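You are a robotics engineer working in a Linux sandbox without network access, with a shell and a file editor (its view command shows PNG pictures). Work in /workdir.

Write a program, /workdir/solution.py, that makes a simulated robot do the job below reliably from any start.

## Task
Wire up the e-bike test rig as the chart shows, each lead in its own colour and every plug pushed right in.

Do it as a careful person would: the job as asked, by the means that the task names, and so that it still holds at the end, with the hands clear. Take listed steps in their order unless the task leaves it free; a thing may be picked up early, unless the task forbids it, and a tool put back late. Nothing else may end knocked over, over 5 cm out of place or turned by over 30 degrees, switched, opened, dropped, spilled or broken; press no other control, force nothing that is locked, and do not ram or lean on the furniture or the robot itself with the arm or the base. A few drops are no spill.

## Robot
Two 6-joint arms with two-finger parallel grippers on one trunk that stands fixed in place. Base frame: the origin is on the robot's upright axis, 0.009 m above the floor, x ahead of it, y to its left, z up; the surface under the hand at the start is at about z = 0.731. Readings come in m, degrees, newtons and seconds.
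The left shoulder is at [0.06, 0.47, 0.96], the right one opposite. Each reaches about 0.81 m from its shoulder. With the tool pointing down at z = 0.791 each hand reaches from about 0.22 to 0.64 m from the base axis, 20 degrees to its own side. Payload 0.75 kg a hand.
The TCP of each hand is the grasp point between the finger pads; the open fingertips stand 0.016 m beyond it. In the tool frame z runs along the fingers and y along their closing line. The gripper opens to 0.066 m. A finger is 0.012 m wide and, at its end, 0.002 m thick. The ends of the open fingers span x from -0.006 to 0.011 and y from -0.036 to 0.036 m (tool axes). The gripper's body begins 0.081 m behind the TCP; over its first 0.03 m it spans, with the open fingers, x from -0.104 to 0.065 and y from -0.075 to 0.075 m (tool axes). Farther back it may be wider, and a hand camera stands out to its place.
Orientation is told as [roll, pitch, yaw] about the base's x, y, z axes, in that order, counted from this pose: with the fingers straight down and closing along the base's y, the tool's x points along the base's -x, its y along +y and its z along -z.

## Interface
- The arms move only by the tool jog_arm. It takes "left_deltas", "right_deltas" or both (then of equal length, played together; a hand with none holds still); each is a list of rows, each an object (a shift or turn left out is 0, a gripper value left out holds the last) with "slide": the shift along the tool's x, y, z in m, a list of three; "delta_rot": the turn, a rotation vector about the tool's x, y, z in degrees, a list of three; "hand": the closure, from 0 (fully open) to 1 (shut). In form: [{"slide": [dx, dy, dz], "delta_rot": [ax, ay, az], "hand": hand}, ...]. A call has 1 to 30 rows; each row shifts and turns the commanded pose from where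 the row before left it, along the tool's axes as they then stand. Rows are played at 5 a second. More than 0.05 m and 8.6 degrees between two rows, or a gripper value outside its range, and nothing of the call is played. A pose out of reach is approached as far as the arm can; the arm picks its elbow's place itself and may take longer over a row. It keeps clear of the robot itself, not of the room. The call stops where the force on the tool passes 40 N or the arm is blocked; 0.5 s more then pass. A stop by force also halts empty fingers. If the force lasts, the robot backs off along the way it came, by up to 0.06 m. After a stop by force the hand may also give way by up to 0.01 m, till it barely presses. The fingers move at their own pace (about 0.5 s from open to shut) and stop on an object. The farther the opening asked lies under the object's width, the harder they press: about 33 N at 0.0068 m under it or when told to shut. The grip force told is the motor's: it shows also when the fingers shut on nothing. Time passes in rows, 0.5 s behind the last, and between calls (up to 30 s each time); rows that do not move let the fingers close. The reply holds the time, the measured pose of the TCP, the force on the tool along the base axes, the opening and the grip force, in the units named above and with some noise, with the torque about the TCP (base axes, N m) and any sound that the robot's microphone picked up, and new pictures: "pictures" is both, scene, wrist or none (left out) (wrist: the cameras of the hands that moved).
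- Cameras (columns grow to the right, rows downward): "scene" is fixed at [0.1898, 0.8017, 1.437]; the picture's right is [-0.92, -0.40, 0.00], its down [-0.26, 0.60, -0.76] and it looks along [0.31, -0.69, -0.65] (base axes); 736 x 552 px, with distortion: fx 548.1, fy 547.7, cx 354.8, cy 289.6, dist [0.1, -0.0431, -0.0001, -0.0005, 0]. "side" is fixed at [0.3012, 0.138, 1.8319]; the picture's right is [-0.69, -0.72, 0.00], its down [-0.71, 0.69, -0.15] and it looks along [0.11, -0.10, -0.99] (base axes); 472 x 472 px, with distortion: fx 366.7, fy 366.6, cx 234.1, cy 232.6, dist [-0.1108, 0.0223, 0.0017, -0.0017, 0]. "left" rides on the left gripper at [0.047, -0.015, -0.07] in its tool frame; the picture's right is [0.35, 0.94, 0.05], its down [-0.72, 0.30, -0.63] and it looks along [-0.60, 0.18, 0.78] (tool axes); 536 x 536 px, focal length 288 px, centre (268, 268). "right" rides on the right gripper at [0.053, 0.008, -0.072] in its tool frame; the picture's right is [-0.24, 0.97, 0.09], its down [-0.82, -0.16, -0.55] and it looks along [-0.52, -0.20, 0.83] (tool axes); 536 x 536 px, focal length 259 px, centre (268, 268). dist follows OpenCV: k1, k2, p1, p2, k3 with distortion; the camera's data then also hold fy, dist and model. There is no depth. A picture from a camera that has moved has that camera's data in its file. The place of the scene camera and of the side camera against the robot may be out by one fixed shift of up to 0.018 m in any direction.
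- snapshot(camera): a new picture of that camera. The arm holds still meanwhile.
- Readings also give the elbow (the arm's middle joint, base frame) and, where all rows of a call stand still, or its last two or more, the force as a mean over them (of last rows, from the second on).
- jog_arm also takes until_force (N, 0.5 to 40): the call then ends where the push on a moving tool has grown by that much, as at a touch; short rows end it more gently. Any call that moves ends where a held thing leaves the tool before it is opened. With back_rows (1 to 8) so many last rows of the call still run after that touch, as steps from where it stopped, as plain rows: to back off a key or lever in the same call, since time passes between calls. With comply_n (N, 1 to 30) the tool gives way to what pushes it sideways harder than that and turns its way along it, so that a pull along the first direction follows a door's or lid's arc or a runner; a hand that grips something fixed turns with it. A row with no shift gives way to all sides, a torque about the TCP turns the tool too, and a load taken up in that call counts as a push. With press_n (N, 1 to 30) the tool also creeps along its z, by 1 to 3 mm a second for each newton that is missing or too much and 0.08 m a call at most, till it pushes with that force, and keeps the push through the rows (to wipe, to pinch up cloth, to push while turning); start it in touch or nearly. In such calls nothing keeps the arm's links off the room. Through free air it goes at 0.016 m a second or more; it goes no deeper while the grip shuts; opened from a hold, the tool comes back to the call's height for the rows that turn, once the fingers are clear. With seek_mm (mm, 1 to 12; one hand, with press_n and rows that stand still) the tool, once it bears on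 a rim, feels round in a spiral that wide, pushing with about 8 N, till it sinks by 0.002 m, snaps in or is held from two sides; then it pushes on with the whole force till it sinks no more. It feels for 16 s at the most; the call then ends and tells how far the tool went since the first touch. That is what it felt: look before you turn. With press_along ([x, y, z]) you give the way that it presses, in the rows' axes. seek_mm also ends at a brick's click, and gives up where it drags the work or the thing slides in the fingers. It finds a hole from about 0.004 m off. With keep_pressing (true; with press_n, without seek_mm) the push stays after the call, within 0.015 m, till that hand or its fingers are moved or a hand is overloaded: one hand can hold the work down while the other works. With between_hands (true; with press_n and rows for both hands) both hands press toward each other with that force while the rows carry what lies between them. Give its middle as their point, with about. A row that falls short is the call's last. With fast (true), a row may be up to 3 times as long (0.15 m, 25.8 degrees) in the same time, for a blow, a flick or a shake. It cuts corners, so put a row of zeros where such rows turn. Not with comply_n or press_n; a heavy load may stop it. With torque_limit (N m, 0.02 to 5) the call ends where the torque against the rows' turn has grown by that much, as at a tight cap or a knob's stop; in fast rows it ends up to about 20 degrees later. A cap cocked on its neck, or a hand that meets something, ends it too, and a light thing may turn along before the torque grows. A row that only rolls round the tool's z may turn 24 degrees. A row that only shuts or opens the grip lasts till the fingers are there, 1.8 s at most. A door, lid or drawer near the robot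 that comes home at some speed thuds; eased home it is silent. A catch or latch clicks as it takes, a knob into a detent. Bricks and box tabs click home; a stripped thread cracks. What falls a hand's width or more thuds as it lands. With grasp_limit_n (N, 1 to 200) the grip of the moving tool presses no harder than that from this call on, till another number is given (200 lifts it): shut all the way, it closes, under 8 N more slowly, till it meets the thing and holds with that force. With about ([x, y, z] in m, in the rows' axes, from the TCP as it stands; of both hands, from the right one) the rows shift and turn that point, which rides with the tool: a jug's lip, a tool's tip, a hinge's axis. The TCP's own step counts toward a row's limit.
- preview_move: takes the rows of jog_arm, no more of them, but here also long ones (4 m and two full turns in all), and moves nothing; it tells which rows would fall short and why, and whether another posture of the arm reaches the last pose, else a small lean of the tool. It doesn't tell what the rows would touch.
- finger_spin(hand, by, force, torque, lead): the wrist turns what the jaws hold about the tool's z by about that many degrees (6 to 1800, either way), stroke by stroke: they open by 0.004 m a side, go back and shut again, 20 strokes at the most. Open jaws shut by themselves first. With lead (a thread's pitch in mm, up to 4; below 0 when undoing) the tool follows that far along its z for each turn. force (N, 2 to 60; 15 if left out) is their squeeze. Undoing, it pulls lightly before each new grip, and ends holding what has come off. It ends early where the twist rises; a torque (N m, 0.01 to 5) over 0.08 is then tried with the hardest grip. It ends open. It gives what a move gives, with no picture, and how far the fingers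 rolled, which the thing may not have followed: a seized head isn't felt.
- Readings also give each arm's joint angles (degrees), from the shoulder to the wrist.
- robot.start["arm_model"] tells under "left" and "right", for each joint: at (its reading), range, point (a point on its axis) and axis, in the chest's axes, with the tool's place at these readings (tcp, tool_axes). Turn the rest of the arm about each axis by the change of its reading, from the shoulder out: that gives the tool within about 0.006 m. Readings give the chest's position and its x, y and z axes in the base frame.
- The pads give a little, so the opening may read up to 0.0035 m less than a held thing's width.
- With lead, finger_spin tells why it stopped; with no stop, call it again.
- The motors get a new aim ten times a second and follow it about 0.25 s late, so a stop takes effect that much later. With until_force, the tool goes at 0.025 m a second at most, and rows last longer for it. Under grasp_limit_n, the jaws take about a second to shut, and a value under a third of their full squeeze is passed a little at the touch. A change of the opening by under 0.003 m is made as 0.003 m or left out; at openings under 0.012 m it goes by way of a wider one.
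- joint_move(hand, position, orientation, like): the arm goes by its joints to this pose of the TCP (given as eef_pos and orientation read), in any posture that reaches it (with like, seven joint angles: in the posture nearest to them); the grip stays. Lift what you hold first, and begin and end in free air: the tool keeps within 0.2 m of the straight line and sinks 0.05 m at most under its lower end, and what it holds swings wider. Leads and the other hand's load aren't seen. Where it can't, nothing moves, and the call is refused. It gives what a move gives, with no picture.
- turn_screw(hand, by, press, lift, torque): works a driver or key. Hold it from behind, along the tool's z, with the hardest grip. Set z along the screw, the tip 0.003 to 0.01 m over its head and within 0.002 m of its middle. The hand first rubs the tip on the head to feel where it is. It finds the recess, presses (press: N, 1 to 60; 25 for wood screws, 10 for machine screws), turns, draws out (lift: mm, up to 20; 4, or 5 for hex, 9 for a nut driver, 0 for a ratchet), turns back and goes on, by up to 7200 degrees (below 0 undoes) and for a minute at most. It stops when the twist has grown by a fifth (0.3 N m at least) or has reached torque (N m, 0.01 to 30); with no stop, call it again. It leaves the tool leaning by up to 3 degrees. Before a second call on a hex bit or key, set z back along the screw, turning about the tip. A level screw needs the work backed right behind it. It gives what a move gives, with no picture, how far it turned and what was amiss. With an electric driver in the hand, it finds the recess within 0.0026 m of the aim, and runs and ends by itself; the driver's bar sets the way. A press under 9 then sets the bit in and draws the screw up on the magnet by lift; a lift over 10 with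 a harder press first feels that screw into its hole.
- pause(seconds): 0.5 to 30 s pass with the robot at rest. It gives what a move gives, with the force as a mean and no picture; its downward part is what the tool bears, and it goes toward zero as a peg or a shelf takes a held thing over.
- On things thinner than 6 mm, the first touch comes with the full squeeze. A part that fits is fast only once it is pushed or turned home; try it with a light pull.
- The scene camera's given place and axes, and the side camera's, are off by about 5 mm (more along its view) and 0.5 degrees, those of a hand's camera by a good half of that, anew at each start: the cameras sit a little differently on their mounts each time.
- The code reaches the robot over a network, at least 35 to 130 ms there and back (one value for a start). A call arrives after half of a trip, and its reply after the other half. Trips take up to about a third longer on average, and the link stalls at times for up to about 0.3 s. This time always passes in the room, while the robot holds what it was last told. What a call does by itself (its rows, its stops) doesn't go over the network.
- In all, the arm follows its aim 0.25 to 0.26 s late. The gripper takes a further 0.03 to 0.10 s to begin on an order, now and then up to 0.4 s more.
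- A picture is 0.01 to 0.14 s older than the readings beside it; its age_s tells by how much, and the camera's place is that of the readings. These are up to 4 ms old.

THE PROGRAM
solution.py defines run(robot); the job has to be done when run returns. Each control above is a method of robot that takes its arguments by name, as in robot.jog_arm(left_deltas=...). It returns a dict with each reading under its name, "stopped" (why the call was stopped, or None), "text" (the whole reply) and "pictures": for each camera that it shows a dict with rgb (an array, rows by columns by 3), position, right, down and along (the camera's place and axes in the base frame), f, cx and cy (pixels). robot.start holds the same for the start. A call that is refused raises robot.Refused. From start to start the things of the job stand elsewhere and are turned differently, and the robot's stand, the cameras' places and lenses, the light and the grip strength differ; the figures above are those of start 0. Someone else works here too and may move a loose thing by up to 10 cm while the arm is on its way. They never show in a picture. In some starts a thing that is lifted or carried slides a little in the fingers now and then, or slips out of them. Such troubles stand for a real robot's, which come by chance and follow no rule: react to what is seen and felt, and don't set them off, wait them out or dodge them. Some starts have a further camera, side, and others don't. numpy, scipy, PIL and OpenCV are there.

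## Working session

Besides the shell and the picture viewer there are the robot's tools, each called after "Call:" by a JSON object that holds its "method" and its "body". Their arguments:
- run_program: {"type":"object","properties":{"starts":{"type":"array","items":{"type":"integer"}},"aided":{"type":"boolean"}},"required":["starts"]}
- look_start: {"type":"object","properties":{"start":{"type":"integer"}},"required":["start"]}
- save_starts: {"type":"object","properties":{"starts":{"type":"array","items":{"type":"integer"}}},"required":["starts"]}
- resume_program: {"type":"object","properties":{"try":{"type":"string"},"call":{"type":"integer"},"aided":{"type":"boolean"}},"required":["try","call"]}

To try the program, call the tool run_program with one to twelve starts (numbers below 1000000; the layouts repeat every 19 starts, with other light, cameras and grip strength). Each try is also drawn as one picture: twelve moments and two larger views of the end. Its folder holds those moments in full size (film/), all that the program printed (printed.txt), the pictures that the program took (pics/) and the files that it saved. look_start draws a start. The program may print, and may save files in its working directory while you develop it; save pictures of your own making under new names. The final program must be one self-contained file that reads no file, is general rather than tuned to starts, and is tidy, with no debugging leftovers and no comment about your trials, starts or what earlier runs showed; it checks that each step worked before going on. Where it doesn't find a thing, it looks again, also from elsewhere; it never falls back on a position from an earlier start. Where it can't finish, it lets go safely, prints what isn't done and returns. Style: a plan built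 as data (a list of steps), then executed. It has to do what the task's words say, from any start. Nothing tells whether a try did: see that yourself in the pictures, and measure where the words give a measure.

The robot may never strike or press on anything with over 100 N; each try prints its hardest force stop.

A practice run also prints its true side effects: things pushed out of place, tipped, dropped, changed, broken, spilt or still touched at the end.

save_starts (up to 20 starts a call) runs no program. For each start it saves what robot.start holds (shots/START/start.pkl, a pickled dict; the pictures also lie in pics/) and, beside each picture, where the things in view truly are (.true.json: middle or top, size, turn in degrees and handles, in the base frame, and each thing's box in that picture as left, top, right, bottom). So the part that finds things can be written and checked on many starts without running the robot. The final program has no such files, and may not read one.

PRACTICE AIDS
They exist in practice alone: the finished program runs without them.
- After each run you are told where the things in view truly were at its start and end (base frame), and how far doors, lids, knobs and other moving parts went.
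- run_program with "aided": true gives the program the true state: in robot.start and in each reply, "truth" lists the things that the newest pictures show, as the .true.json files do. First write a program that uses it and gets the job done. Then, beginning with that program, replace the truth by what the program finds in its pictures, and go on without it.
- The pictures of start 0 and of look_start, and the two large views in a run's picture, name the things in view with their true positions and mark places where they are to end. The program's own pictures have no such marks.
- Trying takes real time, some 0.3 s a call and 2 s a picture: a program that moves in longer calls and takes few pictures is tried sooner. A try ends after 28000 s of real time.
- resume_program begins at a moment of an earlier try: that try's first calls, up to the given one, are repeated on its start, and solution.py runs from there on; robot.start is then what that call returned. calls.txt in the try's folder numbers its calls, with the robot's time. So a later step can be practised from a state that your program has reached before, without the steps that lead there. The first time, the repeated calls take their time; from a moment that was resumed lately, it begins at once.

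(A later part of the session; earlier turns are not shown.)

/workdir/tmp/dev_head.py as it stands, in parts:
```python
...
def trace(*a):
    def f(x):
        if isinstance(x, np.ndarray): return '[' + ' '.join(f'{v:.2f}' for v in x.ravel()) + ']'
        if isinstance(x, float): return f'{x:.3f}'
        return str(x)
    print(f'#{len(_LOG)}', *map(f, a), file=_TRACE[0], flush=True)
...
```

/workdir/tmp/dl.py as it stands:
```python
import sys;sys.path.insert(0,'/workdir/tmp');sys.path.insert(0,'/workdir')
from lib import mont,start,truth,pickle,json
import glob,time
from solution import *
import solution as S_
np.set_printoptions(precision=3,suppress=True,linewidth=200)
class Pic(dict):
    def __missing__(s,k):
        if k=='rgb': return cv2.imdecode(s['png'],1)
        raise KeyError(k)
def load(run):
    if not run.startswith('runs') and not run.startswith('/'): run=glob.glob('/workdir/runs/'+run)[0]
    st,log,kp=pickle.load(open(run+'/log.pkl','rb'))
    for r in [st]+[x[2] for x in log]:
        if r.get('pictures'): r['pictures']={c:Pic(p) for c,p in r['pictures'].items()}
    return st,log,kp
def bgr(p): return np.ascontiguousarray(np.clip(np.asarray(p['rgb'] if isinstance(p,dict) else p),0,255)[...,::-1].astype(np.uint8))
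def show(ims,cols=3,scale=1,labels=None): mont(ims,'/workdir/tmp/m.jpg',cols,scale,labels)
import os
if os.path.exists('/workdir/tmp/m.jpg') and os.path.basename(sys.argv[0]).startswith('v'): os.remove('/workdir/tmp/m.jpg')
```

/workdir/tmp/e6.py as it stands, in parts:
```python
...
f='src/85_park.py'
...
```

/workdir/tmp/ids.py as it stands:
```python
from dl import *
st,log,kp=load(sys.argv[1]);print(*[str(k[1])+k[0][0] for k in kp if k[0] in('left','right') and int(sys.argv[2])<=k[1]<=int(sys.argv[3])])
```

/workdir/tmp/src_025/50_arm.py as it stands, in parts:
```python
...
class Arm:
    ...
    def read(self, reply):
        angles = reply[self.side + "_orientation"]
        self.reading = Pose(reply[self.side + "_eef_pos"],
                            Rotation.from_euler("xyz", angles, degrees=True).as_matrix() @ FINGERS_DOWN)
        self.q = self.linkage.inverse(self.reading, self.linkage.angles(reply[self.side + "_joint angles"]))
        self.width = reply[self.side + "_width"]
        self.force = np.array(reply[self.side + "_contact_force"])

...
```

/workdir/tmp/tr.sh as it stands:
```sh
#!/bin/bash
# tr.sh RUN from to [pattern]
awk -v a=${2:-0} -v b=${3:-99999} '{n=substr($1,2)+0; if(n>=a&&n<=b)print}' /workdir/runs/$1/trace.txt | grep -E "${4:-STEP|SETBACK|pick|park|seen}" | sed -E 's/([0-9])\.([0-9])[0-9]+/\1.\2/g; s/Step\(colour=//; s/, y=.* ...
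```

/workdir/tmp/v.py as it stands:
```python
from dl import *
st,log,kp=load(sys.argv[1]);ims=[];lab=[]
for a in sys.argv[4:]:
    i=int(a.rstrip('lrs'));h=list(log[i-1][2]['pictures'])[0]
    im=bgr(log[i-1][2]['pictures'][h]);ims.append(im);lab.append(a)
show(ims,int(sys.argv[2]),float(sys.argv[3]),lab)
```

```bash
cd /workdir/tmp && ./tr.sh 026_start13 15 140 'STEP|SETBACK|pick|park|seen|grasp|loose|!!|entry|held' 200 60; python3 ids.py 026_start13 20 140
```

```text
#17 loose red(-233,-307,-31.7,-89,-0,100%) purple(-136,-335,-34.3,-45,0,99%) red(-186,-307,-31.1,-89,-0,94%)
#18 loose orange(-180,99,-33.3,95,-0,100%) yellow(-168,19,-28.3,112,-0,100%) yellow(-121,36,-26.4,109,0,96%) orange(-131,104,-32.5,96,-0,94%) green(-202,361,-30.3,102,-0,89%) blue(-102,333,-30.0,93,-0
#20 loose blue(-52,337,-33.2,95,0,100%) yellow(-168,21,-27.8,111,-0,99%) yellow(-123,39,-25.1,110,-0,99%) blue(-101,333,-33.9,95,0,99%) orange(-131,102,-29.6,96,-0,94%) orange(-179,97,-30.3,95,0,88%)
#22 STEP 'blue', 'HORN'
#24 loose blue(-53,336,-32.2,94,-0,99%) yellow(-168,20,-28.6,111,-0,97%) yellow(-122,39,-25.0,110,-0,97%) blue(-101,332,-31.4,95,0,97%) green(-202,360,-33.1,101,0,96%) orange(-179,98,-29.6,96,0,94%) o
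#24 pick 25.9 right [-52.7 335.8 -32.2] 94.4 [25.0 -28.0 -90.0] False [34.6 53.5 54.3 14.1 38.4 108.5]
#26 loose
#31 grasp -90.0 22.0 2.3
#32 !! 73.1 stopped in row 5 (right hand): the held thing left the tool; the commanded pose is now the measured one
#32 SETBACK a move was cut short (stopped in row 5 (right hand): the held thing left the tool; the commanded pose is now the measured one)
#34 STEP 'blue', 'HORN'
#38 loose yellow(-168,20,-28.9,111,-0,100%) yellow(-122,38,-25.8,110,-0,99%) green(-202,360,-34.8,100,0,97%) orange(-131,101,-30.2,96,0,96%) green(-249,350,-33.8,102,0,96%) orange(-179,98,-29.3,96,-0,
#38 pick 27.5 right [-52.2 334.4 -31.7] 95.4 [25.0 -28.0 -90.0] False [34.1 54.0 53.3 -164.6 -36.3 -73.4]
#40 loose
#44 grasp -90.0 22.0 0.0
#44 SETBACK the fingers did not get the lead
#46 STEP 'blue', 'HORN'
#49 loose green(-202,360,-33.9,102,0,100%) blue(-101,332,-31.9,95,0,100%) yellow(-168,21,-28.1,111,-0,97%) yellow(-122,38,-26.0,110,-0,97%) blue(-52,334,-31.7,99,0,96%) orange(-131,101,-30.4,95,0,94%)
#49 pick 29.2 right [-51.7 334.2 -31.7] 98.9 [25.0 -28.0 -90.0] False [34.1 54.4 52.5 14.7 39.5 107.5]
#51 loose
#57 !! 121.8 stopped in row 1 (right hand): the force on the tool passed its limit at 40 N (the readings are from after the stop); the commanded pose is now the measured one
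#57 SETBACK a move was cut short (stopped in row 1 (right hand): the force on the tool passed its limit at 40 N (the readings are from after the stop); the commanded pose is now the measured one)
#59 STEP 'blue', 'HORN'
#63 loose yellow(-168,21,-28.2,110,-0,100%) yellow(-122,38,-26.3,109,-0,100%) green(-249,350,-33.8,101,0,100%) blue(-101,332,-32.2,95,0,100%) blue(-51,335,-31.2,101,0,96%) orange(-131,102,-29.3,95,-0,
#63 pick 31.8 right [-50.5 334.9 -31.2] 101.2 [25.0 -28.0 -90.0] False [33.4 56.2 48.9 -163.0 -39.0 -76.3]
#65 loose
#71 grasp -90.0 22.0 0.0
#71 SETBACK the fingers did not get the lead
#73 STEP 'blue', 'HORN'
#76 loose yellow(-122,38,-25.9,109,-0,100%) blue(-51,333,-32.0,95,0,100%) yellow(-168,20,-29.0,111,-0,99%) green(-249,350,-34.2,102,0,99%) blue(-101,332,-32.2,95,-0,99%) orange(-179,98,-29.2,96,-0,97%
#76 pick 30.1 right [-50.6 332.8 -32.0] 95.2 [12.0 -28.0 -120.0] False [33.9 55.3 48.3 2.8 48.0 109.5]
#78 loose
#84 grasp -120.0 22.0 2.5
#86 park 3.6 [-65.0 165.0 -28.5] 66.4 [22.9 34.0 83.7 11.6 55.4 133.6]
#94 loose orange(-136,102,-30.8,91,0,100%) blue(-125,203,-30.9,111,-0,100%) blue(-79,170,-32.3,76,0,99%) yellow(-168,19,-28.8,111,0,94%) yellow(-129,34,-25.0,114,-0,93%)
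#94 pick 2.0 right [-79.2 170.0 -32.3] 75.6 [31.0 0.0 -3.0] True [26.1 44.9 69.0 32.3 49.8 115.8]
#95 loose orange(-137,102,-30.7,91,-0,100%) blue(-81,171,-32.7,77,0,100%) yellow(-167,20,-28.1,110,0,89%) yellow(-128,33,-27.6,114,0,88%) blue(-128,206,-33.9,112,-0,86%)
#100 grasp -3.0 30.0 11.3
#101 held 0.8 [2.0 -0.2 11.6] [48.0 0.0 31.2] tip [-81.0 172.8 33.1] [55.7 -2.0] w 11.3
#102 held 0.8 [1.5 -0.5 13.0] [48.5 -0.2 30.4] tip [-39.6 -184.4 32.1] [-0.2 1.1] w 11.3
#102 entry 1.8 14.0 [-3.3 26.5 108.7 49.7 18.3 140.2]
#104 held 0.8 [1.3 -0.7 13.8] [49.1 -0.3 29.5] tip [-6.5 -184.1 0.4] [-0.2 1.4] w 11.3
#134 held 0.8 [-0.2 -0.9 14.5] [45.7 1.0 34.4] tip [6.8 -183.7 -2.7] [0.6 -6.0] w 11.3
#137 seen blue -0.1 0.9 [7.3 0.3 -0.5] [0.1 0.2]
#137 SETBACK the plug is not right in
#137 STEP 'blue', 'controller 6'
#138 loose orange(-179,97,-29.4,95,0,100%) orange(-136,102,-29.5,92,0,100%) yellow(-128,32,-26.5,113,-0,96%) blue(-106,38,-32.4,85,-0,96%) yellow(-168,19,-29.1,112,0,92%) green(-249,352,-31.9,101,-0,8
#138 pick 4.1 right [-106.4 38.2 -32.3] 84.6 [25.0 0.0 -3.0] True [14.0 35.4 85.0 -149.1 -52.4 -84.3]
#139 loose blue(-108,40,-31.4,85,-0,99%) yellow(-130,32,-31.1,113,0,97%) orange(-181,99,-30.7,96,0,90%) orange(-137,104,-30.3,92,0,89%)
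20l 22r 24l 26r 38l 40r 49l 51r 63l 65r 76l 78r 85r 94r 95r 101r 102r 104r 134r 137r 138r 139r
```

```bash
cd /workdir/tmp && python3 v.py 026_start13 3 0.8 24l 26r 40r; ./tr.sh 026_start13 24 84 'cal|lower' 150 40;  ./tr.sh 026_start13 104 134 'push|!!' 150 40
```

```text
#24 cal left 35 [-0.0 0.3 -0.5 0.0 -0.0 0.0] 0.2
#26 cal right 14 [-0.8 -0.5 -0.3 -0.1 -0.1 0.1] 0.9
#28 lower [1.7 -0.0 2.5 -0.0 0.0 -0.0] [-7.2 -5.1 3.3]
#29 lower [3.3 0.0 4.8 0.1 -0.6 -0.2] [8.6 5.9 -2.7]
#30 lower [2.2 0.4 2.3 0.5 -0.4 -0.1] [-6.4 -5.7 12.7]
#38 cal left 35 [-0.1 0.2 -0.4 0.0 -0.0 -0.0] 0.1
#40 cal right 16 [-0.4 -0.2 -0.6 -0.1 -0.0 0.0] 0.6
#42 lower [0.8 -1.2 3.2 -0.3 0.1 -0.3] [-7.5 -4.0 1.8]
#43 lower [1.5 -0.0 2.1 0.1 -0.3 0.0] [-5.2 -4.8 10.5]
#49 cal left 36 [-0.0 -0.1 -0.2 0.0 0.0 -0.0] 0.0
#51 cal right 16 [-0.2 -0.2 -0.2 -0.0 -0.1 0.0] 0.3
#53 lower [0.9 -3.0 2.2 -0.3 0.3 -0.1] [-6.3 -5.5 3.7]
#54 lower [2.5 -1.9 2.2 0.2 -0.0 -0.3] [-5.3 -4.5 5.2]
#55 lower [2.9 -1.2 2.1 0.2 -0.3 -0.3] [-9.1 -7.5 7.8]
#56 lower [3.5 -1.1 2.1 0.3 -0.4 -0.3] [-10.3 -9.0 10.0]
#63 cal left 35 [-0.0 0.1 -0.4 0.0 0.0 0.0] 0.2
#65 cal right 22 [-1.1 0.1 0.0 -0.1 -0.1 -0.0] 1.5
#67 lower [1.8 1.0 8.3 0.4 -0.2 -0.3] [-3.8 -3.5 1.8]
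#68 lower [1.1 0.8 2.8 0.3 -0.1 -0.2] [0.5 -0.9 2.5]
#69 lower [1.3 0.7 2.5 0.7 -0.2 -0.4] [1.3 -0.3 9.6]
#70 lower [2.0 1.2 2.6 0.4 -0.4 -0.3] [-9.5 -6.7 6.8]
#76 cal left 35 [-0.1 0.1 -0.2 0.0 0.0 -0.0] 0.0
#78 cal right 26 [-0.2 -0.0 -0.3 -0.2 0.1 0.1] 1.1
#80 lower [-0.4 0.0 5.6 -0.0 0.4 -0.2] [-6.8 -4.6 1.7]
#81 lower [0.0 -0.2 2.8 -0.0 0.0 -0.1] [-0.6 0.1 2.7]
#82 lower [1.8 0.9 3.0 0.1 -0.2 -0.2] [-8.7 -6.9 5.4]
#83 lower [1.8 0.8 2.9 0.2 -0.3 -0.1] [-8.4 -6.0 10.2]
#104 push 0.0 [-6.5 0.3 0.9] [-4.4 0.0 1.0] [6.3 0.6 8.0]
#105 push 0.0 [-4.9 1.7 0.2] [-2.8 -0.6 0.9] [6.3 0.3 7.8]
#106 push 0.0 [-3.6 0.0 -0.3] [-4.0 -0.4 1.6] [6.2 -0.4 7.8]
#107 push 0.0 [-2.9 0.1 0.4] [-4.8 0.6 1.5] [6.2 -0.5 8.1]
#108 push 0.0 [-1.4 0.0 0.0] [-4.7 -0.7 0.9] [6.5 -0.6 8.0]
#109 push 0.0 [-0.3 0.2 0.6] [-5.1 -0.1 1.4] [6.5 -0.6 8.2]
#110 push 0.0 [0.8 0.1 0.7] [-4.7 0.6 0.2] [6.5 -0.7 8.0]
#111 push 0.0 [1.6 -0.0 -0.2] [-5.6 0.7 2.0] [6.5 -0.7 8.0]
#112 push 0.0 [2.2 0.1 -0.8] [-5.9 0.4 1.4] [6.5 -0.7 8.0]
#113 push 1.5 [2.5 0.1 -0.9] [-6.3 0.2 1.1] [6.5 -0.7 8.3]
#114 push 3.0 [3.3 0.7 -1.3] [-8.5 0.9 1.0] [6.5 -0.7 8.6]
#115 push 3.0 [3.5 0.8 -1.4] [-9.9 1.2 0.6] [6.5 -0.8 9.1]
#116 push 4.5 [3.6 0.9 -1.5] [-10.3 0.0 0.0] [6.5 -0.8 9.6]
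#117 push 6.0 [3.9 0.8 -1.7] [-12.0 0.3 0.5] [6.5 -1.0 10.2]
#118 push 7.5 [4.0 0.9 -1.8] [-9.4 0.6 -3.5] [6.5 -1.0 10.8]
#119 push 9.0 [4.6 0.9 -2.0] [-10.7 0.9 -4.3] [6.5 -1.2 11.4]
#120 push 10.5 [4.6 0.9 -2.0] [-8.7 0.7 -4.3] [6.5 -1.3 12.1]
#121 push 12.0 [4.9 0.8 -2.0] [-12.8 1.6 -4.9] [6.5 -1.4 12.8]
#122 push 13.5 [5.1 1.2 -1.7] [-12.5 2.0 -5.7] [6.5 -1.5 13.5]
#123 push 15.0 [5.2 1.1 -1.5] [-12.7 1.9 -6.9] [6.5 -1.8 14.0]
#124 push 16.5 [5.5 1.2 -1.3] [-15.7 1.7 -7.2] [6.5 -2.1 14.4]
#125 push 18.0 [5.5 1.1 -1.3] [-16.4 1.6 -7.1] [6.5 -2.3 14.8]
#126 push 19.5 [6.2 0.6 -0.9] [-21.3 2.4 -6.3] [6.4 -2.6 15.1]
#127 push 21.0 [6.7 0.5 -0.3] [-21.2 0.9 -5.7] [6.4 -2.6 15.1]
#128 push 22.5 [7.6 0.3 0.5] [-24.0 1.3 -6.1] [6.4 -2.6 15.1]
#129 push 22.5 [7.6 0.2 0.5] [-24.8 2.3 -5.4] [6.4 -2.6 15.0]
#130 push 24.0 [7.7 0.2 0.4] [-27.5 2.1 -4.2] [6.4 -2.6 14.8]
#131 push 25.5 [7.8 0.1 0.3] [-29.7 1.9 -3.6] [6.4 -2.6 14.7]
#132 push 27.0 [7.9 0.1 0.3] [-30.8 1.7 -2.3] [6.4 -2.6 14.6]
#133 push 28.5 [8.3 -0.1 0.6] [-34.6 1.2 -2.9] [6.4 -2.6 14.6]
```

View /workdir/tmp/m.jpg

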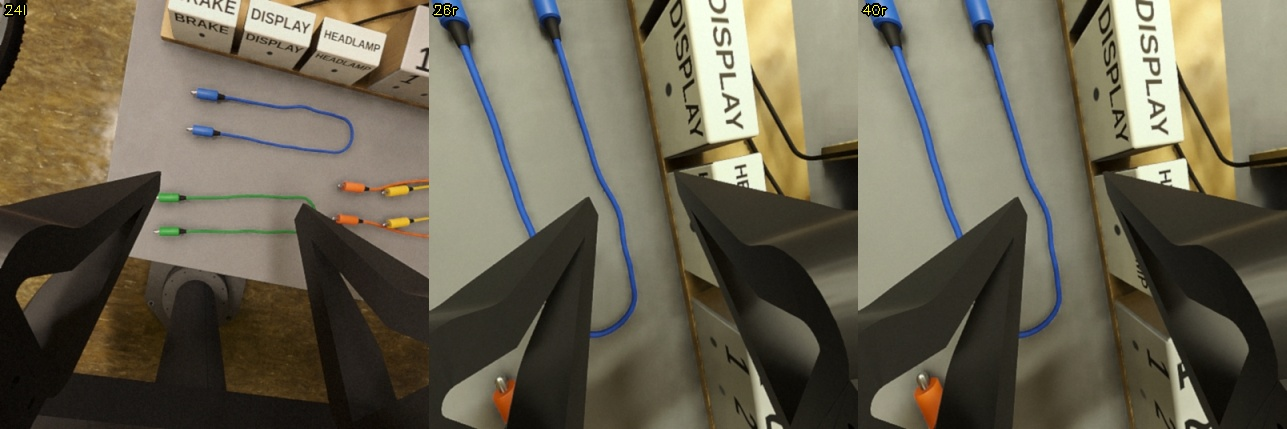

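```bash
cd /workdir/tmp && cat > t41.py <<'E'
import glob,re,sys,collections
rows=[]
for d in sorted(glob.glob('/workdir/runs/0*')):
    n=int(d.split('/')[-1][:3])
    if n<int(sys.argv[1]): continue
    try: L=open(d+'/trace.txt').read().split('\n')
    except: continue
    cur=None
    for l in L:
        w=l.split()
        if len(w)<2: continue
        if w[1]=='pick':
            v=[float(x) for x in re.findall(r'-?\d+\.\d+',l)]
            cur=dict(run=d.split('/')[-1]+w[0],cost=v[0],x=v[1],y=v[2],z=v[3],tilt=v[5],roll=v[6],along=v[7],direct='True' in l,low=False)
        elif cur and w[1] in('lower','grasp'): cur['low']=True
        elif cur and w[1] in('park','entry','retilt','haul'): cur['ok']=True;rows.append(cur);cur=None
        elif cur and w[1]=='SETBACK': cur['ok']=False;cur['why']=' '.join(w[2:])[:70];rows.append(cur);cur=None
def tab(f,name):
    c=collections.defaultdict(lambda:[0,0])
    for r in rows: c[f(r)][r['ok']]+=1
    print(name,' | '.join(f'{k}: {v[1]}/{sum(v)}' for k,v in sorted(c.items())))
k=lambda r:'cord' if r['along']<-20 else 'body'
tab(lambda r:(k(r),round(abs(r['roll'])/9.5)),'roll')
tab(lambda r:(k(r),round(abs(r['tilt'])/12)),'tilt')
tab(lambda r:(k(r),min(int(r['cost']//8),5)),'cost')
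tab(lambda r:(k(r),min(int(-r['x']//20),5)),'x')
tab(lambda r:r['along'],'along')
if len(sys.argv)>2:
    for r in rows:
        if not r['ok']: print(r['run'],*[round(r[k]) for k in('cost','x','y','z','tilt','roll','along')],r['why'][:30],r['why'][-25:])
E
python3 t41.py 22
```

```text
roll ('body', 0): 186/203 | ('body', 1): 43/59 | ('body', 2): 14/17 | ('body', 3): 1/5 | ('cord', 0): 9/25 | ('cord', 1): 4/7 | ('cord', 2): 1/4 | ('cord', 3): 1/5
tilt ('body', 0): 7/18 | ('body', 1): 25/29 | ('body', 2): 154/172 | ('body', 3): 58/65 | ('cord', 0): 1/2 | ('cord', 1): 2/10 | ('cord', 2): 10/26 | ('cord', 3): 2/3
cost ('body', 0): 184/198 | ('body', 1): 48/58 | ('body', 2): 11/23 | ('body', 3): 1/5 | ('cord', 1): 7/9 | ('cord', 2): 5/19 | ('cord', 3): 3/12 | ('cord', 5): 0/1
x ('body', 0): 1/4 | ('body', 1): 5/5 | ('body', 2): 15/16 | ('body', 3): 19/30 | ('body', 4): 17/26 | ('body', 5): 187/203 | ('cord', 0): 4/6 | ('cord', 1): 1/4 | ('cord', 2): 1/6 | ('cord', 3): 2/9 | ('cord', 4): 2/10 | ('cord', 5): 5/6
along -120.0: 4/11 | -90.0: 3/16 | -60.0: 5/9 | -40.0: 3/5 | -3.0: 223/252 | 2.0: 21/32
```

```bash
cd /workdir/tmp && python3 t41.py 24 v | tail -n +6 | sed 's/_start/_/; s/a move was cut short (stopped/cut/; s/the fingers did not get the le.*/MISS/; s/the plug does not lie right in.*/LIE/; s/pose is now the measured one)//' | cut -c1-90 | head -70
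```

```text
024_20#616 18 -28 29 -24 25 0 -90 the plug was not where it had  ot where it had been seen
024_38#325 2 -177 -160 -32 31 0 -3 cut   hand): the arm was block
024_38#345 6 -118 -41 -28 31 0 -3 cut  hand): the arm was blocke
024_38#440 3 -128 81 -30 31 0 -3 LIE
024_8#67 3 -165 -27 -28 25 0 -3 the fingers did not get the pl gers did not get the plug
024_8#83 3 -165 -27 -28 12 0 2 the fingers did not get the pl gers did not get the plug
024_8#129 0 -111 -91 -29 25 0 -3 the plug was not where it had  ot where it had been seen
024_8#147 0 -111 -91 -29 25 0 -3 the plug was not where it had  ot where it had been seen
024_8#165 0 -111 -91 -28 25 0 -3 the plug was not where it had  ot where it had been seen
024_8#793 3 -266 -196 -28 31 -9 -3 no hand can take the plug wher ke the plug where it lie
024_9#292 28 -9 -42 -29 25 0 -120 the plug was not where it had  ot where it had been seen
024_9#310 2 -90 -114 -31 25 9 -3 cut  hand): the force on the t
024_9#327 20 -90 41 -29 12 -10 -120 the left arm cannot reach ther ft arm cannot reach the
024_9#474 5 -199 -263 -29 25 0 -3 the plug was not where it had  ot where it had been seen
025_11#409 2 -117 80 -33 19 0 -3 a move was cut short (out of r  cut short (out of reach)
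025_12#486 13 -111 -61 -30 12 0 2 LIE
025_12#502 17 -79 -63 -28 0 9 2 LIE
025_12#526 30 -81 -48 -26 0 20 -120 the left arm cannot reach ther ft arm cannot reach the
025_12#539 15 -86 -45 -3 0 0 2 MISS
025_12#554 17 -84 -51 -28 0 9 2 LIE
025_12#579 19 -80 -60 -28 12 0 -120 the left arm cannot reach ther ft arm cannot reach the
025_12#602 19 -80 -48 -28 0 9 2 LIE
025_12#619 27 -75 -46 -28 12 28 -3 MISS
025_12#719 12 -81 -43 -24 31 0 -3 the right arm cannot reach the ht arm cannot reach there
025_12#729 17 -80 -41 -27 25 9 -3 MISS
025_12#752 31 -80 -40 -27 12 20 -90 MISS
025_12#771 9 -81 -40 -26 25 9 -3 cut  hand): the force on the t
025_8#247 6 -203 -210 -29 25 9 -3 MISS
025_8#260 8 -202 -210 -29 25 18 -3 MISS
025_8#574 11 -268 -370 -31 25 0 -3 MISS
026_11#140 24 -19 -38 -28 0 -28 -3 cut   hand): the force on the 
026_11#144 24 -19 -38 -26 0 -28 -3 cut   hand): the force on the 
026_11#148 54 -19 -38 -28 25 0 -90 the right arm cannot reach the ht arm cannot reach ther
026_11#150 23 -19 -38 -27 12 -28 -3 MISS
026_11#648 20 -71 70 -28 19 9 -3 another lead is caught in the   is caught in the fingers
026_11#668 22 -96 92 -13 12 0 -90 the left arm did not follow e left arm did not follow
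026_11#710 11 -81 59 -28 19 0 -3 MISS
026_11#720 14 -64 55 -29 19 9 -3 another lead is caught in the   is caught in the fingers
026_11#741 18 -75 49 -28 19 9 -3 cut   hand): the force on the 
026_11#1086 25 -28 10 -28 25 0 -90 MISS
026_12#405 19 -115 129 -30 12 10 -60 the left arm cannot reach ther ft arm cannot reach th
026_12#454 4 -83 136 -24 25 0 -3 MISS
026_12#473 13 -40 48 -30 25 0 -40 cut   hand): the force on the 
026_12#549 18 -36 72 -28 25 0 -90 MISS
026_12#560 28 -45 50 -26 0 -18 2 MISS
026_12#570 19 -66 56 -27 25 0 -90 MISS
026_12#725 19 -75 -55 -28 12 0 -120 MISS
026_12#736 18 -75 -55 -30 25 0 -90 the left arm cannot reach ther ft arm cannot reach ther
026_12#748 20 -76 -55 -27 12 10 -120 MISS
026_12#769 21 -76 -54 -28 12 0 -120 MISS
026_12#796 19 -75 -53 -29 0 9 2 another lead is caught in the   is caught in the fingers
026_12#838 22 -74 -53 -27 0 9 2 another lead is caught in the   is caught in the fingers
026_12#860 25 -74 -57 -27 25 20 -40 the left arm cannot reach ther ft arm cannot reach the
026_12#882 23 -73 -58 -27 0 0 2 MISS
026_12#919 23 -69 -55 -28 0 18 2 LIE
026_13#24 26 -53 336 -32 25 -28 -90 cut   hand): the held thing le
026_13#38 28 -52 334 -32 25 -28 -90 MISS
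026_13#49 29 -52 334 -32 25 -28 -90 cut   hand): the force on the 
026_13#63 32 -51 335 -31 25 -28 -90 MISS
026_14#502 16 -82 57 -14 25 0 -90 MISS
026_14#525 16 -82 56 -13 35 0 -60 MISS
026_14#538 17 -82 57 -13 25 0 -60 MISS
026_14#551 17 -82 56 -13 25 0 -60 MISS
026_14#564 16 -82 55 -12 37 -9 -3 MISS
026_18#290 13 -129 -171 -31 25 -9 -3 cut  hand): the force on the t
026_18#303 15 -75 -105 -30 31 -9 -3 MISS
```

```bash
cd /workdir/tmp && ./tr.sh 026_start17 455 720 'STEP|SETBACK|retilt|seen green|grasp|!!|entry|held' 175 50 | grep -v "SETBACK the plug is not"; ./tr.sh 026_start17 498 517 'push' 150 20; ./tr.sh 026_start17 681 720 'push' 150 24
```

```text
#458 grasp 2.0 24.0 11.2
#459 held 0.7 [1.2 -0.5 13.0] [56.2 3.2 10.1] tip [-214.1 276.8 28.4] [47.8 -10.7] w 11.2
#460 retilt 6.1 [-119.2 24.9 -18.2] 28.6 32.0
#470 grasp -3.0 18.0 11.6
#471 held 0.9 [16.4 0.3 18.9] [54.2 0.4 18.3] tip [-95.5 37.2 40.6] [26.3 13.0] w 11.6
#472 held 1.0 [16.5 0.2 18.2] [54.4 0.3 17.8] tip [-38.5 -17.8 29.4] [0.2 0.4] w 11.6
#472 entry 1.4 -14.0 [-56.5 49.8 62.9 15.2 45.9 106.4]
#474 held 1.0 [16.7 0.1 17.9] [54.5 0.3 17.4] tip [-6.7 -20.1 2.1] [-0.0 0.5] w 11.6
#493 !! 730.0 stopped in row 2 (left hand): the arm was blocked; the commanded pose is now the measured one
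#494 held 0.9 [16.1 0.1 16.5] [56.2 1.0 10.9] tip [6.4 -21.8 -1.8] [1.3 5.7] w 11.2
#497 seen green -0.0 0.9 [5.9 -0.2 -1.3] [1.6 -0.1]
#497 STEP 'green', 'controller 4'
#500 seen green -0.0 0.8 [6.6 0.6 -1.1] [3.3 0.8]
#503 held 0.8 [0.1 0.4 17.9] [53.9 0.6 19.1] tip [5.6 -19.0 -2.0] [-1.2 5.4] w 11.6
#514 held 0.8 [-3.8 0.0 16.2] [55.8 -0.1 12.6] tip [6.6 -18.9 -1.8] [-1.1 11.5] w 11.1
#517 seen green -0.0 0.6 [5.7 0.5 -2.2] [-0.6 -0.4]
#517 STEP 'green', 'controller 4'
#518 seen green -0.0 0.8 [6.7 0.9 -2.7] [-1.0 0.4]
#521 held 0.8 [5.0 0.5 17.1] [56.2 -0.1 11.1] tip [5.8 -19.7 1.4] [0.2 13.9] w 11.2
#534 held 0.7 [-0.1 0.2 14.1] [56.5 0.1 9.5] tip [6.1 -19.5 0.0] [-1.3 14.0] w 11.2
#544 !! 796.1 stopped in row 2 (right hand): the arm was blocked; the commanded pose is now the measured one
#547 seen green -0.0 0.8 [5.5 0.2 -1.6] [-1.6 -0.0]
#547 STEP 'green', 'controller 4'
#549 seen green -0.0 0.8 [6.2 0.5 -2.3] [-1.2 0.5]
#552 held 0.9 [7.3 0.4 15.2] [56.4 -0.0 9.8] tip [5.5 -19.8 1.6] [0.1 14.6] w 11.2
#564 !! 820.4 stopped in row 2 (right hand): the arm was blocked; the commanded pose is now the measured one
#565 held 0.7 [2.8 0.5 12.0] [56.9 -0.0 6.5] tip [5.3 -20.1 1.5] [-0.8 17.0] w 11.2
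#568 seen green -0.0 0.8 [5.1 0.2 -1.4] [-0.2 0.3]
#568 STEP 'green', 'controller 4'
#570 seen green -0.0 0.9 [5.9 0.9 -2.8] [0.5 0.5]
#573 held 0.8 [5.9 0.3 16.4] [56.2 -0.4 10.7] tip [5.2 -19.9 1.3] [0.6 13.9] w 11.2
#586 !! 846.4 stopped in row 2 (right hand): the arm was blocked; the commanded pose is now the measured one
#587 held 0.6 [3.6 0.7 12.9] [56.8 -0.3 7.0] tip [6.1 -19.8 2.0] [-0.5 16.5] w 11.2
#590 seen green -0.0 0.8 [4.7 0.4 -2.2] [-0.4 -0.0]
#590 STEP 'green', 'DISPLAY'
#600 grasp -3.0 30.0 11.6
#601 held 0.9 [2.4 0.1 18.0] [48.4 0.3 30.6] tip [-251.4 256.1 31.0] [56.0 -1.7] w 11.6
#602 held 0.9 [2.6 -0.2 17.5] [49.1 0.0 29.4] tip [-39.4 269.5 32.3] [0.3 1.2] w 11.6
#602 entry 0.6 0.0 [-41.3 19.1 125.2 64.6 24.3 75.8]
#604 held 1.0 [2.7 -0.2 17.4] [49.2 0.0 29.2] tip [-7.0 269.9 3.2] [-0.0 0.8] w 11.6
#628 seen green 0.2 1.0 [11.0 0.0 -0.7] [0.7 1.4]
#633 seen green -0.0 0.8 [5.3 0.5 -1.8] [0.1 -0.0]
#634 seen green -0.0 0.8 [5.3 -0.0 -1.7] [-1.7 0.1]
#637 seen green 0.2 0.8 [11.2 0.0 -0.7] [0.1 0.4]
#637 STEP 'green', 'controller 4'
#503 push 0.0 [5.6 0.0 -0.0] [-1.2 -1.5 4.9] [1.6 3.0 13.0]
#504 push 0.0 [5.5 -0.2 0.0] [-7.8 -7.6 2.0] [1.6 3.0 13.0]
#505 push 1.5 [5.6 -0.1 0.0] [-10.0 -8.1 2.8] [1.6 3.0 13.0]
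#506 push 3.0 [5.7 -0.0 0.0] [-10.4 -4.6 3.1] [1.6 3.0 13.0]
#507 push 4.5 [5.8 -0.1 -0.0] [-16.4 -8.5 4.2] [1.6 3.0 13.0]
#508 push 6.0 [5.9 -0.1 -0.1] [-19.9 -9.8 4.8] [1.6 3.0 13.0]
#509 push 7.5 [6.1 -0.0 -0.4] [-17.1 -4.4 4.9] [1.6 3.0 13.0]
#510 push 9.0 [6.3 -0.5 -0.9] [-23.3 -9.1 4.6] [1.6 3.0 13.0]
#511 push 10.5 [6.8 -0.6 -1.7] [-26.8 -10.3 5.7] [1.6 3.0 13.2]
#512 push 12.0 [7.5 -0.8 -1.8] [-24.7 -6.7 4.4] [1.6 3.0 13.7]
#513 push 13.5 [11.4 -0.7 -2.1] [-29.3 -9.5 4.1] [1.6 3.0 14.2]
#685 push 0.0 [4.6 0.0 0.0] [-5.7 -5.5 2.7] [5.4 2.6 9.9]
#686 push 0.0 [4.6 0.1 0.0] [-7.0 -6.8 2.9] [5.4 2.6 9.9]
#687 push 1.5 [4.8 0.2 -0.0] [-9.7 -5.2 2.7] [5.4 2.6 9.9]
#688 push 3.0 [4.9 0.4 -0.1] [-8.8 -1.6 3.1] [5.4 2.6 9.9]
#689 push 4.5 [4.8 0.4 -0.2] [-14.3 -7.1 4.2] [5.4 2.6 9.9]
#690 push 6.0 [4.9 0.5 -0.2] [-18.1 -8.0 5.5] [5.4 2.6 9.9]
#691 push 7.5 [5.2 0.7 -0.5] [-22.3 -10.5 5.8] [5.4 2.5 9.9]
#692 push 9.0 [5.4 0.7 -0.6] [-21.7 -7.9 5.2] [5.5 2.4 9.9]
#693 push 10.5 [5.8 0.8 -1.4] [-23.0 -6.6 5.0] [5.5 2.2 9.9]
#694 push 12.0 [6.7 1.0 -3.0] [-24.6 -8.1 2.4] [5.5 1.8 10.3]
#695 push 12.0 [6.9 0.9 -3.3] [-27.3 -8.8 1.9] [5.5 1.4 11.3]
#696 push 13.5 [7.9 0.9 -3.7] [-22.8 -3.0 2.2] [5.6 1.0 12.5]
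#697 push 13.5 [8.0 0.9 -3.8] [-23.6 -3.7 3.3] [5.6 0.6 13.9]
#713 push 0.0 [-8.8 0.2 0.4] [-6.4 -5.8 1.3] [5.9 1.8 10.0]
#714 push 0.0 [-7.3 0.1 0.4] [-6.6 -6.1 0.3] [5.9 1.8 9.9]
#715 push 0.0 [-5.6 0.1 1.1] [-5.2 -4.2 1.1] [5.9 1.7 9.9]
#716 push 0.0 [-3.7 0.2 -0.0] [-6.1 -5.4 1.4] [5.9 1.7 9.5]
#717 push 0.0 [-1.8 -0.8 0.0] [-6.3 -4.9 0.3] [5.9 1.5 9.7]
#718 push 0.0 [-0.4 -0.0 0.1] [-6.5 -4.9 1.3] [5.9 1.9 9.9]
#719 push 0.0 [0.5 0.3 0.3] [-7.0 -5.5 1.6] [5.9 1.9 10.0]
#720 push 0.0 [0.8 0.7 0.0] [-7.8 -6.0 0.9] [6.0 1.7 10.1]
```

```bash
cd /workdir/tmp && cat > t42.py <<'E'
import glob,re,sys,numpy as np
rows=[]
for d in sorted(glob.glob('/workdir/runs/0*')):
    n=int(d.split('/')[-1][:3])
    if not int(sys.argv[1])<=n<=int(sys.argv[2]): continue
    L=open(d+'/trace.txt').read().split('\n')
    cur=[];held=None;snap=False
    for l in L:
        w=l.split()
        if len(w)<2: continue
        v=[float(x) for x in re.findall(r'-?\d+\.\d+',l)]
        if w[1]=='held' and not cur: held=v
        if w[1]=='push':
            if cur and int(w[0][1:])>last+1:
                rows.append((name,np.array(cur),held,-1));cur=[]
            if not cur: name=d.split('/')[-1].replace('start','')+w[0]
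            cur.append(v);last=int(w[0][1:])
        elif cur and w[1] in('seen','SETBACK'):
            rows.append((name,np.array(cur),held,v[2] if w[1]=='seen' else -1));cur=[]
first=[r for r in rows if r[1][0,1]<0 and r[1][:,1].max()>3]
def worst(P,k):
    m=(P[:,1]>2)&(P[:,1]<7.5); z=P[m,k] if m.any() else np.zeros(1); return z[np.argmax(abs(z))]
Z=np.array([worst(r[1],3) for r in first]);Yy=np.array([worst(r[1],2) for r in first]);ok=np.array([r[3]>9.3 for r in first]);F=np.array([-r[1][r[1][:,1]<9,4].min() for r in first]);N=np.array([len(r[1]) for r in first])
print('misses',sum(r[1][0,1]<0 and r[1][:,1].max()<=3 for r in rows),'n',len(first),'ok',ok.sum(),'steps',N.mean(),N.max())
for nm,A in(('z',Z),('y',Yy)):
  for a,b in zip((-9,-3,-2,-1.3,0,1.3,2),(-3,-2,-1.3,0,1.3,2,9)):
    m=(A>=a)&(A<b)
    if m.any(): print(nm,a,b,f'{ok[m].sum()}/{m.sum()} F {F[m].mean():.1f}')
print('fail',*[f'{r[0]}(z{z:.1f} y{y:.1f} F{f:.0f} d{r[3]:.1f} hx{r[2][1]:.0f})' for r,z,y,f,o in zip(first,Z,Yy,F,ok) if not o])
print('press',*[f'{r[0]}(d{r[1][0,1]:.1f}->{r[3]:.1f} mz{r[2][9]-24*r[2][11]/57.3:.1f} z{worst(r[1],3):.1f})' for r in rows if r[1][0,1]>0])
E
python3 t42.py 22 26
```

```text
misses 34 n 178 ok 165 steps 23.764044943820224 55
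z -9 -3 0/2 F 28.1
z -3 -2 9/11 F 23.9
z -2 -1.3 48/50 F 21.1
z -1.3 0 83/87 F 19.8
z 0 1.3 21/22 F 19.3
z 1.3 2 3/4 F 23.5
z 2 9 1/2 F 18.3
y -9 -3 0/1 F 20.9
y -3 -2 1/3 F 26.3
y -2 -1.3 10/10 F 21.7
y -1.3 0 66/71 F 20.9
y 0 1.3 78/83 F 19.8
y 1.3 2 10/10 F 20.8
fail 024_20#119(z-0.9 y-3.6 F21 d8.9 hx4) 024_20#213(z-2.1 y-2.3 F31 d5.7 hx4) 024_20#759(z-1.0 y-2.6 F22 d7.6 hx3) 024_8#700(z2.1 y-1.3 F16 d8.0 hx-1) 024_9#233(z-0.5 y-0.4 F36 d-1.0 hx-0) 025_11#317(z1.1 y1.2 F18 d5.8 hx4) 025_12#801(z-1.5 y-1.1 F31 d6.0 hx3) 026_12#145(z-1.3 y0.8 F31 d8.4 hx3) 026_13#104(z-2.1 y1.3 F35 d7.4 hx1) 026_13#669(z-3.5 y0.9 F34 d7.9 hx4) 026_17#220(z1.3 y0.3 F30 d9.2 hx6) 026_17#474(z-4.8 y-0.6 F22 d5.9 hx17) 026_18#345(z-1.6 y-0.5 F33 d7.2 hx7)
press 022_20#64(d9.9->8.9 mz0.2 z0.0) 023_20#69(d10.0->-1.0 mz0.5 z0.0) 024_20#148(d7.9->9.9 mz0.3 z0.0) 024_20#251(d4.4->7.0 mz2.9 z-1.3) 024_20#275(d6.8->-1.0 mz2.1 z-1.1) 024_20#789(d7.5->10.6 mz0.4 z-0.1) 024_20#905(d8.8->10.8 mz-0.4 z0.0) 025_11#381(d5.3->10.0 mz1.3 z-0.8) 025_12#676(d7.5->10.4 mz-0.1 z0.0) 025_12#700(d9.0->9.8 mz-1.2 z0.0) 026_11#1147(d7.8->9.7 mz-0.3 z0.0) 026_11#1171(d7.7->10.0 mz-0.8 z0.0) 026_12#180(d8.2->10.6 mz0.7 z0.0) 026_13#706(d7.2->10.2 mz0.8 z-0.2) 026_13#735(d5.5->9.9 mz-1.7 z-0.5) 026_17#503(d5.7->5.7 mz-4.4 z-1.7) 026_17#521(d5.8->5.5 mz-4.4 z-1.3) 026_17#552(d5.5->5.2 mz-4.4 z-1.6) 026_17#573(d5.3->4.7 mz-4.4 z-2.3) 026_17#642(d5.0->4.3 mz-4.3 z-2.8) 026_17#663(d4.5->4.5 mz-4.2 z-2.2) 026_17#685(d4.7->-1.0 mz-3.9 z-3.3) 026_18#379(d6.5->10.5 mz1.4 z-0.6)
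```

```bash
cd /workdir/tmp && ./tr.sh 026_start14 560 572 'pick|grasp|lower|loose' 170 12; python3 ids.py 026_start14 495 580; sed -n 1,75p ../src/40_plugs.py
```

```text
#562 loose green(-261,386,-31.2,92,-0,89%) green(-212,388,-31.6,92,-0,88%) orange(-77,63,-29.1,97,0,56%)
#564 loose orange(-82,55,-12.2,82,-29,85%)
#564 pick 16.4 right [-81.8 55.4 -12.2] 82.1 [37.0 -9.0 -3.0] True [52.8 52.0 51.1 -5.1 67.4 153.3]
#565 loose orange(-80,61,-30.2,78,0,50%)
#567 lower [2.8 0.7 6.5 0.3 -0.2 0.1] [-3.5 -3.5 3.8]
#568 lower [3.1 0.8 4.0 0.5 -0.6 0.1] [0.6 0.5 6.3]
#569 lower [3.2 0.7 3.5 0.6 -0.4 -0.2] [-1.6 -4.0 10.1]
#570 lower [4.4 2.6 3.1 0.7 -0.4 -0.5] [-6.4 -6.5 11.2]
#571 grasp -8.0 30.0 1.8
496l 498r 500l 502r 503r 513l 515r 517l 519r 521l 522l 523l 525r 526r 536l 538r 539r 549l 551r 552r 562l 564r 565r 576l 577l


# --------------------------------------------------------------------- plugs

COLOURS = ("red", "orange", "yellow", "green", "blue", "purple")
HUES = np.array([2, 25, 49, 126, 223, 284])  # degrees
HUE_DRIFT = np.array([1, 0.6, 0.35, 0, 0, 0])  # cameras differ most in their reds
BODY_LENGTH, BODY_RADIUS, BODY_CHAMFER = 0.0281, 0.0065, 0.001
PIN_LENGTH, BOOT_LENGTH = 0.010, 0.010
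LYING_Z = TABLE_Z + BODY_RADIUS
GRID_STEP = 0.001
GRID = (-0.34, -0.5, LYING_Z) + GRID_STEP * np.dstack([*np.mgrid[:340, :1000], np.zeros((340, 1000))])


def from_edge(points):
    """How far inside the table's near and side edges the points surely are."""
    return np.minimum(points[..., 0] + 0.29, 0.41 - np.abs(points[..., 1]))


OPEN_TABLE = (from_edge(GRID) > 0) & (GRID[..., 0] < -0.02)


class Plug(namedtuple("Plug", "colour middle axis share", defaults=[0.0])):
    """A plug: the middle of its coloured body, the direction of its pin, and how much of its edge was seen."""

    @property
    def heading(self):
        return np.arctan2(self.axis[1], self.axis[0])

    @property
    def shoulder(self):
        return self.middle + self.axis * BODY_LENGTH / 2

    @property
    def tip(self):
        return self.shoulder + self.axis * PIN_LENGTH

    def moved(self, pose):
        return self._replace(middle=pose(self.middle), axis=pose.R @ self.axis)

    def shifted(self, shift):
        return self._replace(middle=self.middle + shift)


def direction(heading):
    return np.stack([np.cos(heading), np.sin(heading), 0 * heading], axis=-1)


def apart(a, b):
    """The distance between points as seen from above."""
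    return np.linalg.norm((a - b)[..., :2], axis=-1)


def clearest(plugs):
    return max(plugs, key=lambda plug: plug.share)


def distinct(plugs):
    """The clearest sighting of each plug, the best first."""
    kept = []
    for plug in sorted(plugs, key=lambda plug: -plug.share):
        if all(apart(plug.middle, other.middle) > 0.011 for other in kept):
            kept.append(plug)
    return kept


def on_grid(image, points):
    """The values of a top view at a two-dimensional array of points."""
    return sample(np.float32(image), (points - GRID[0, 0])[..., 1::-1] / GRID_STEP)


def plugged(colour, y, depth=PIN_LENGTH):
    """A plug whose pin is this deep in the socket at y."""
    return Plug(colour, np.array([depth - PIN_LENGTH - BODY_LENGTH / 2, y, 0]), X)
```

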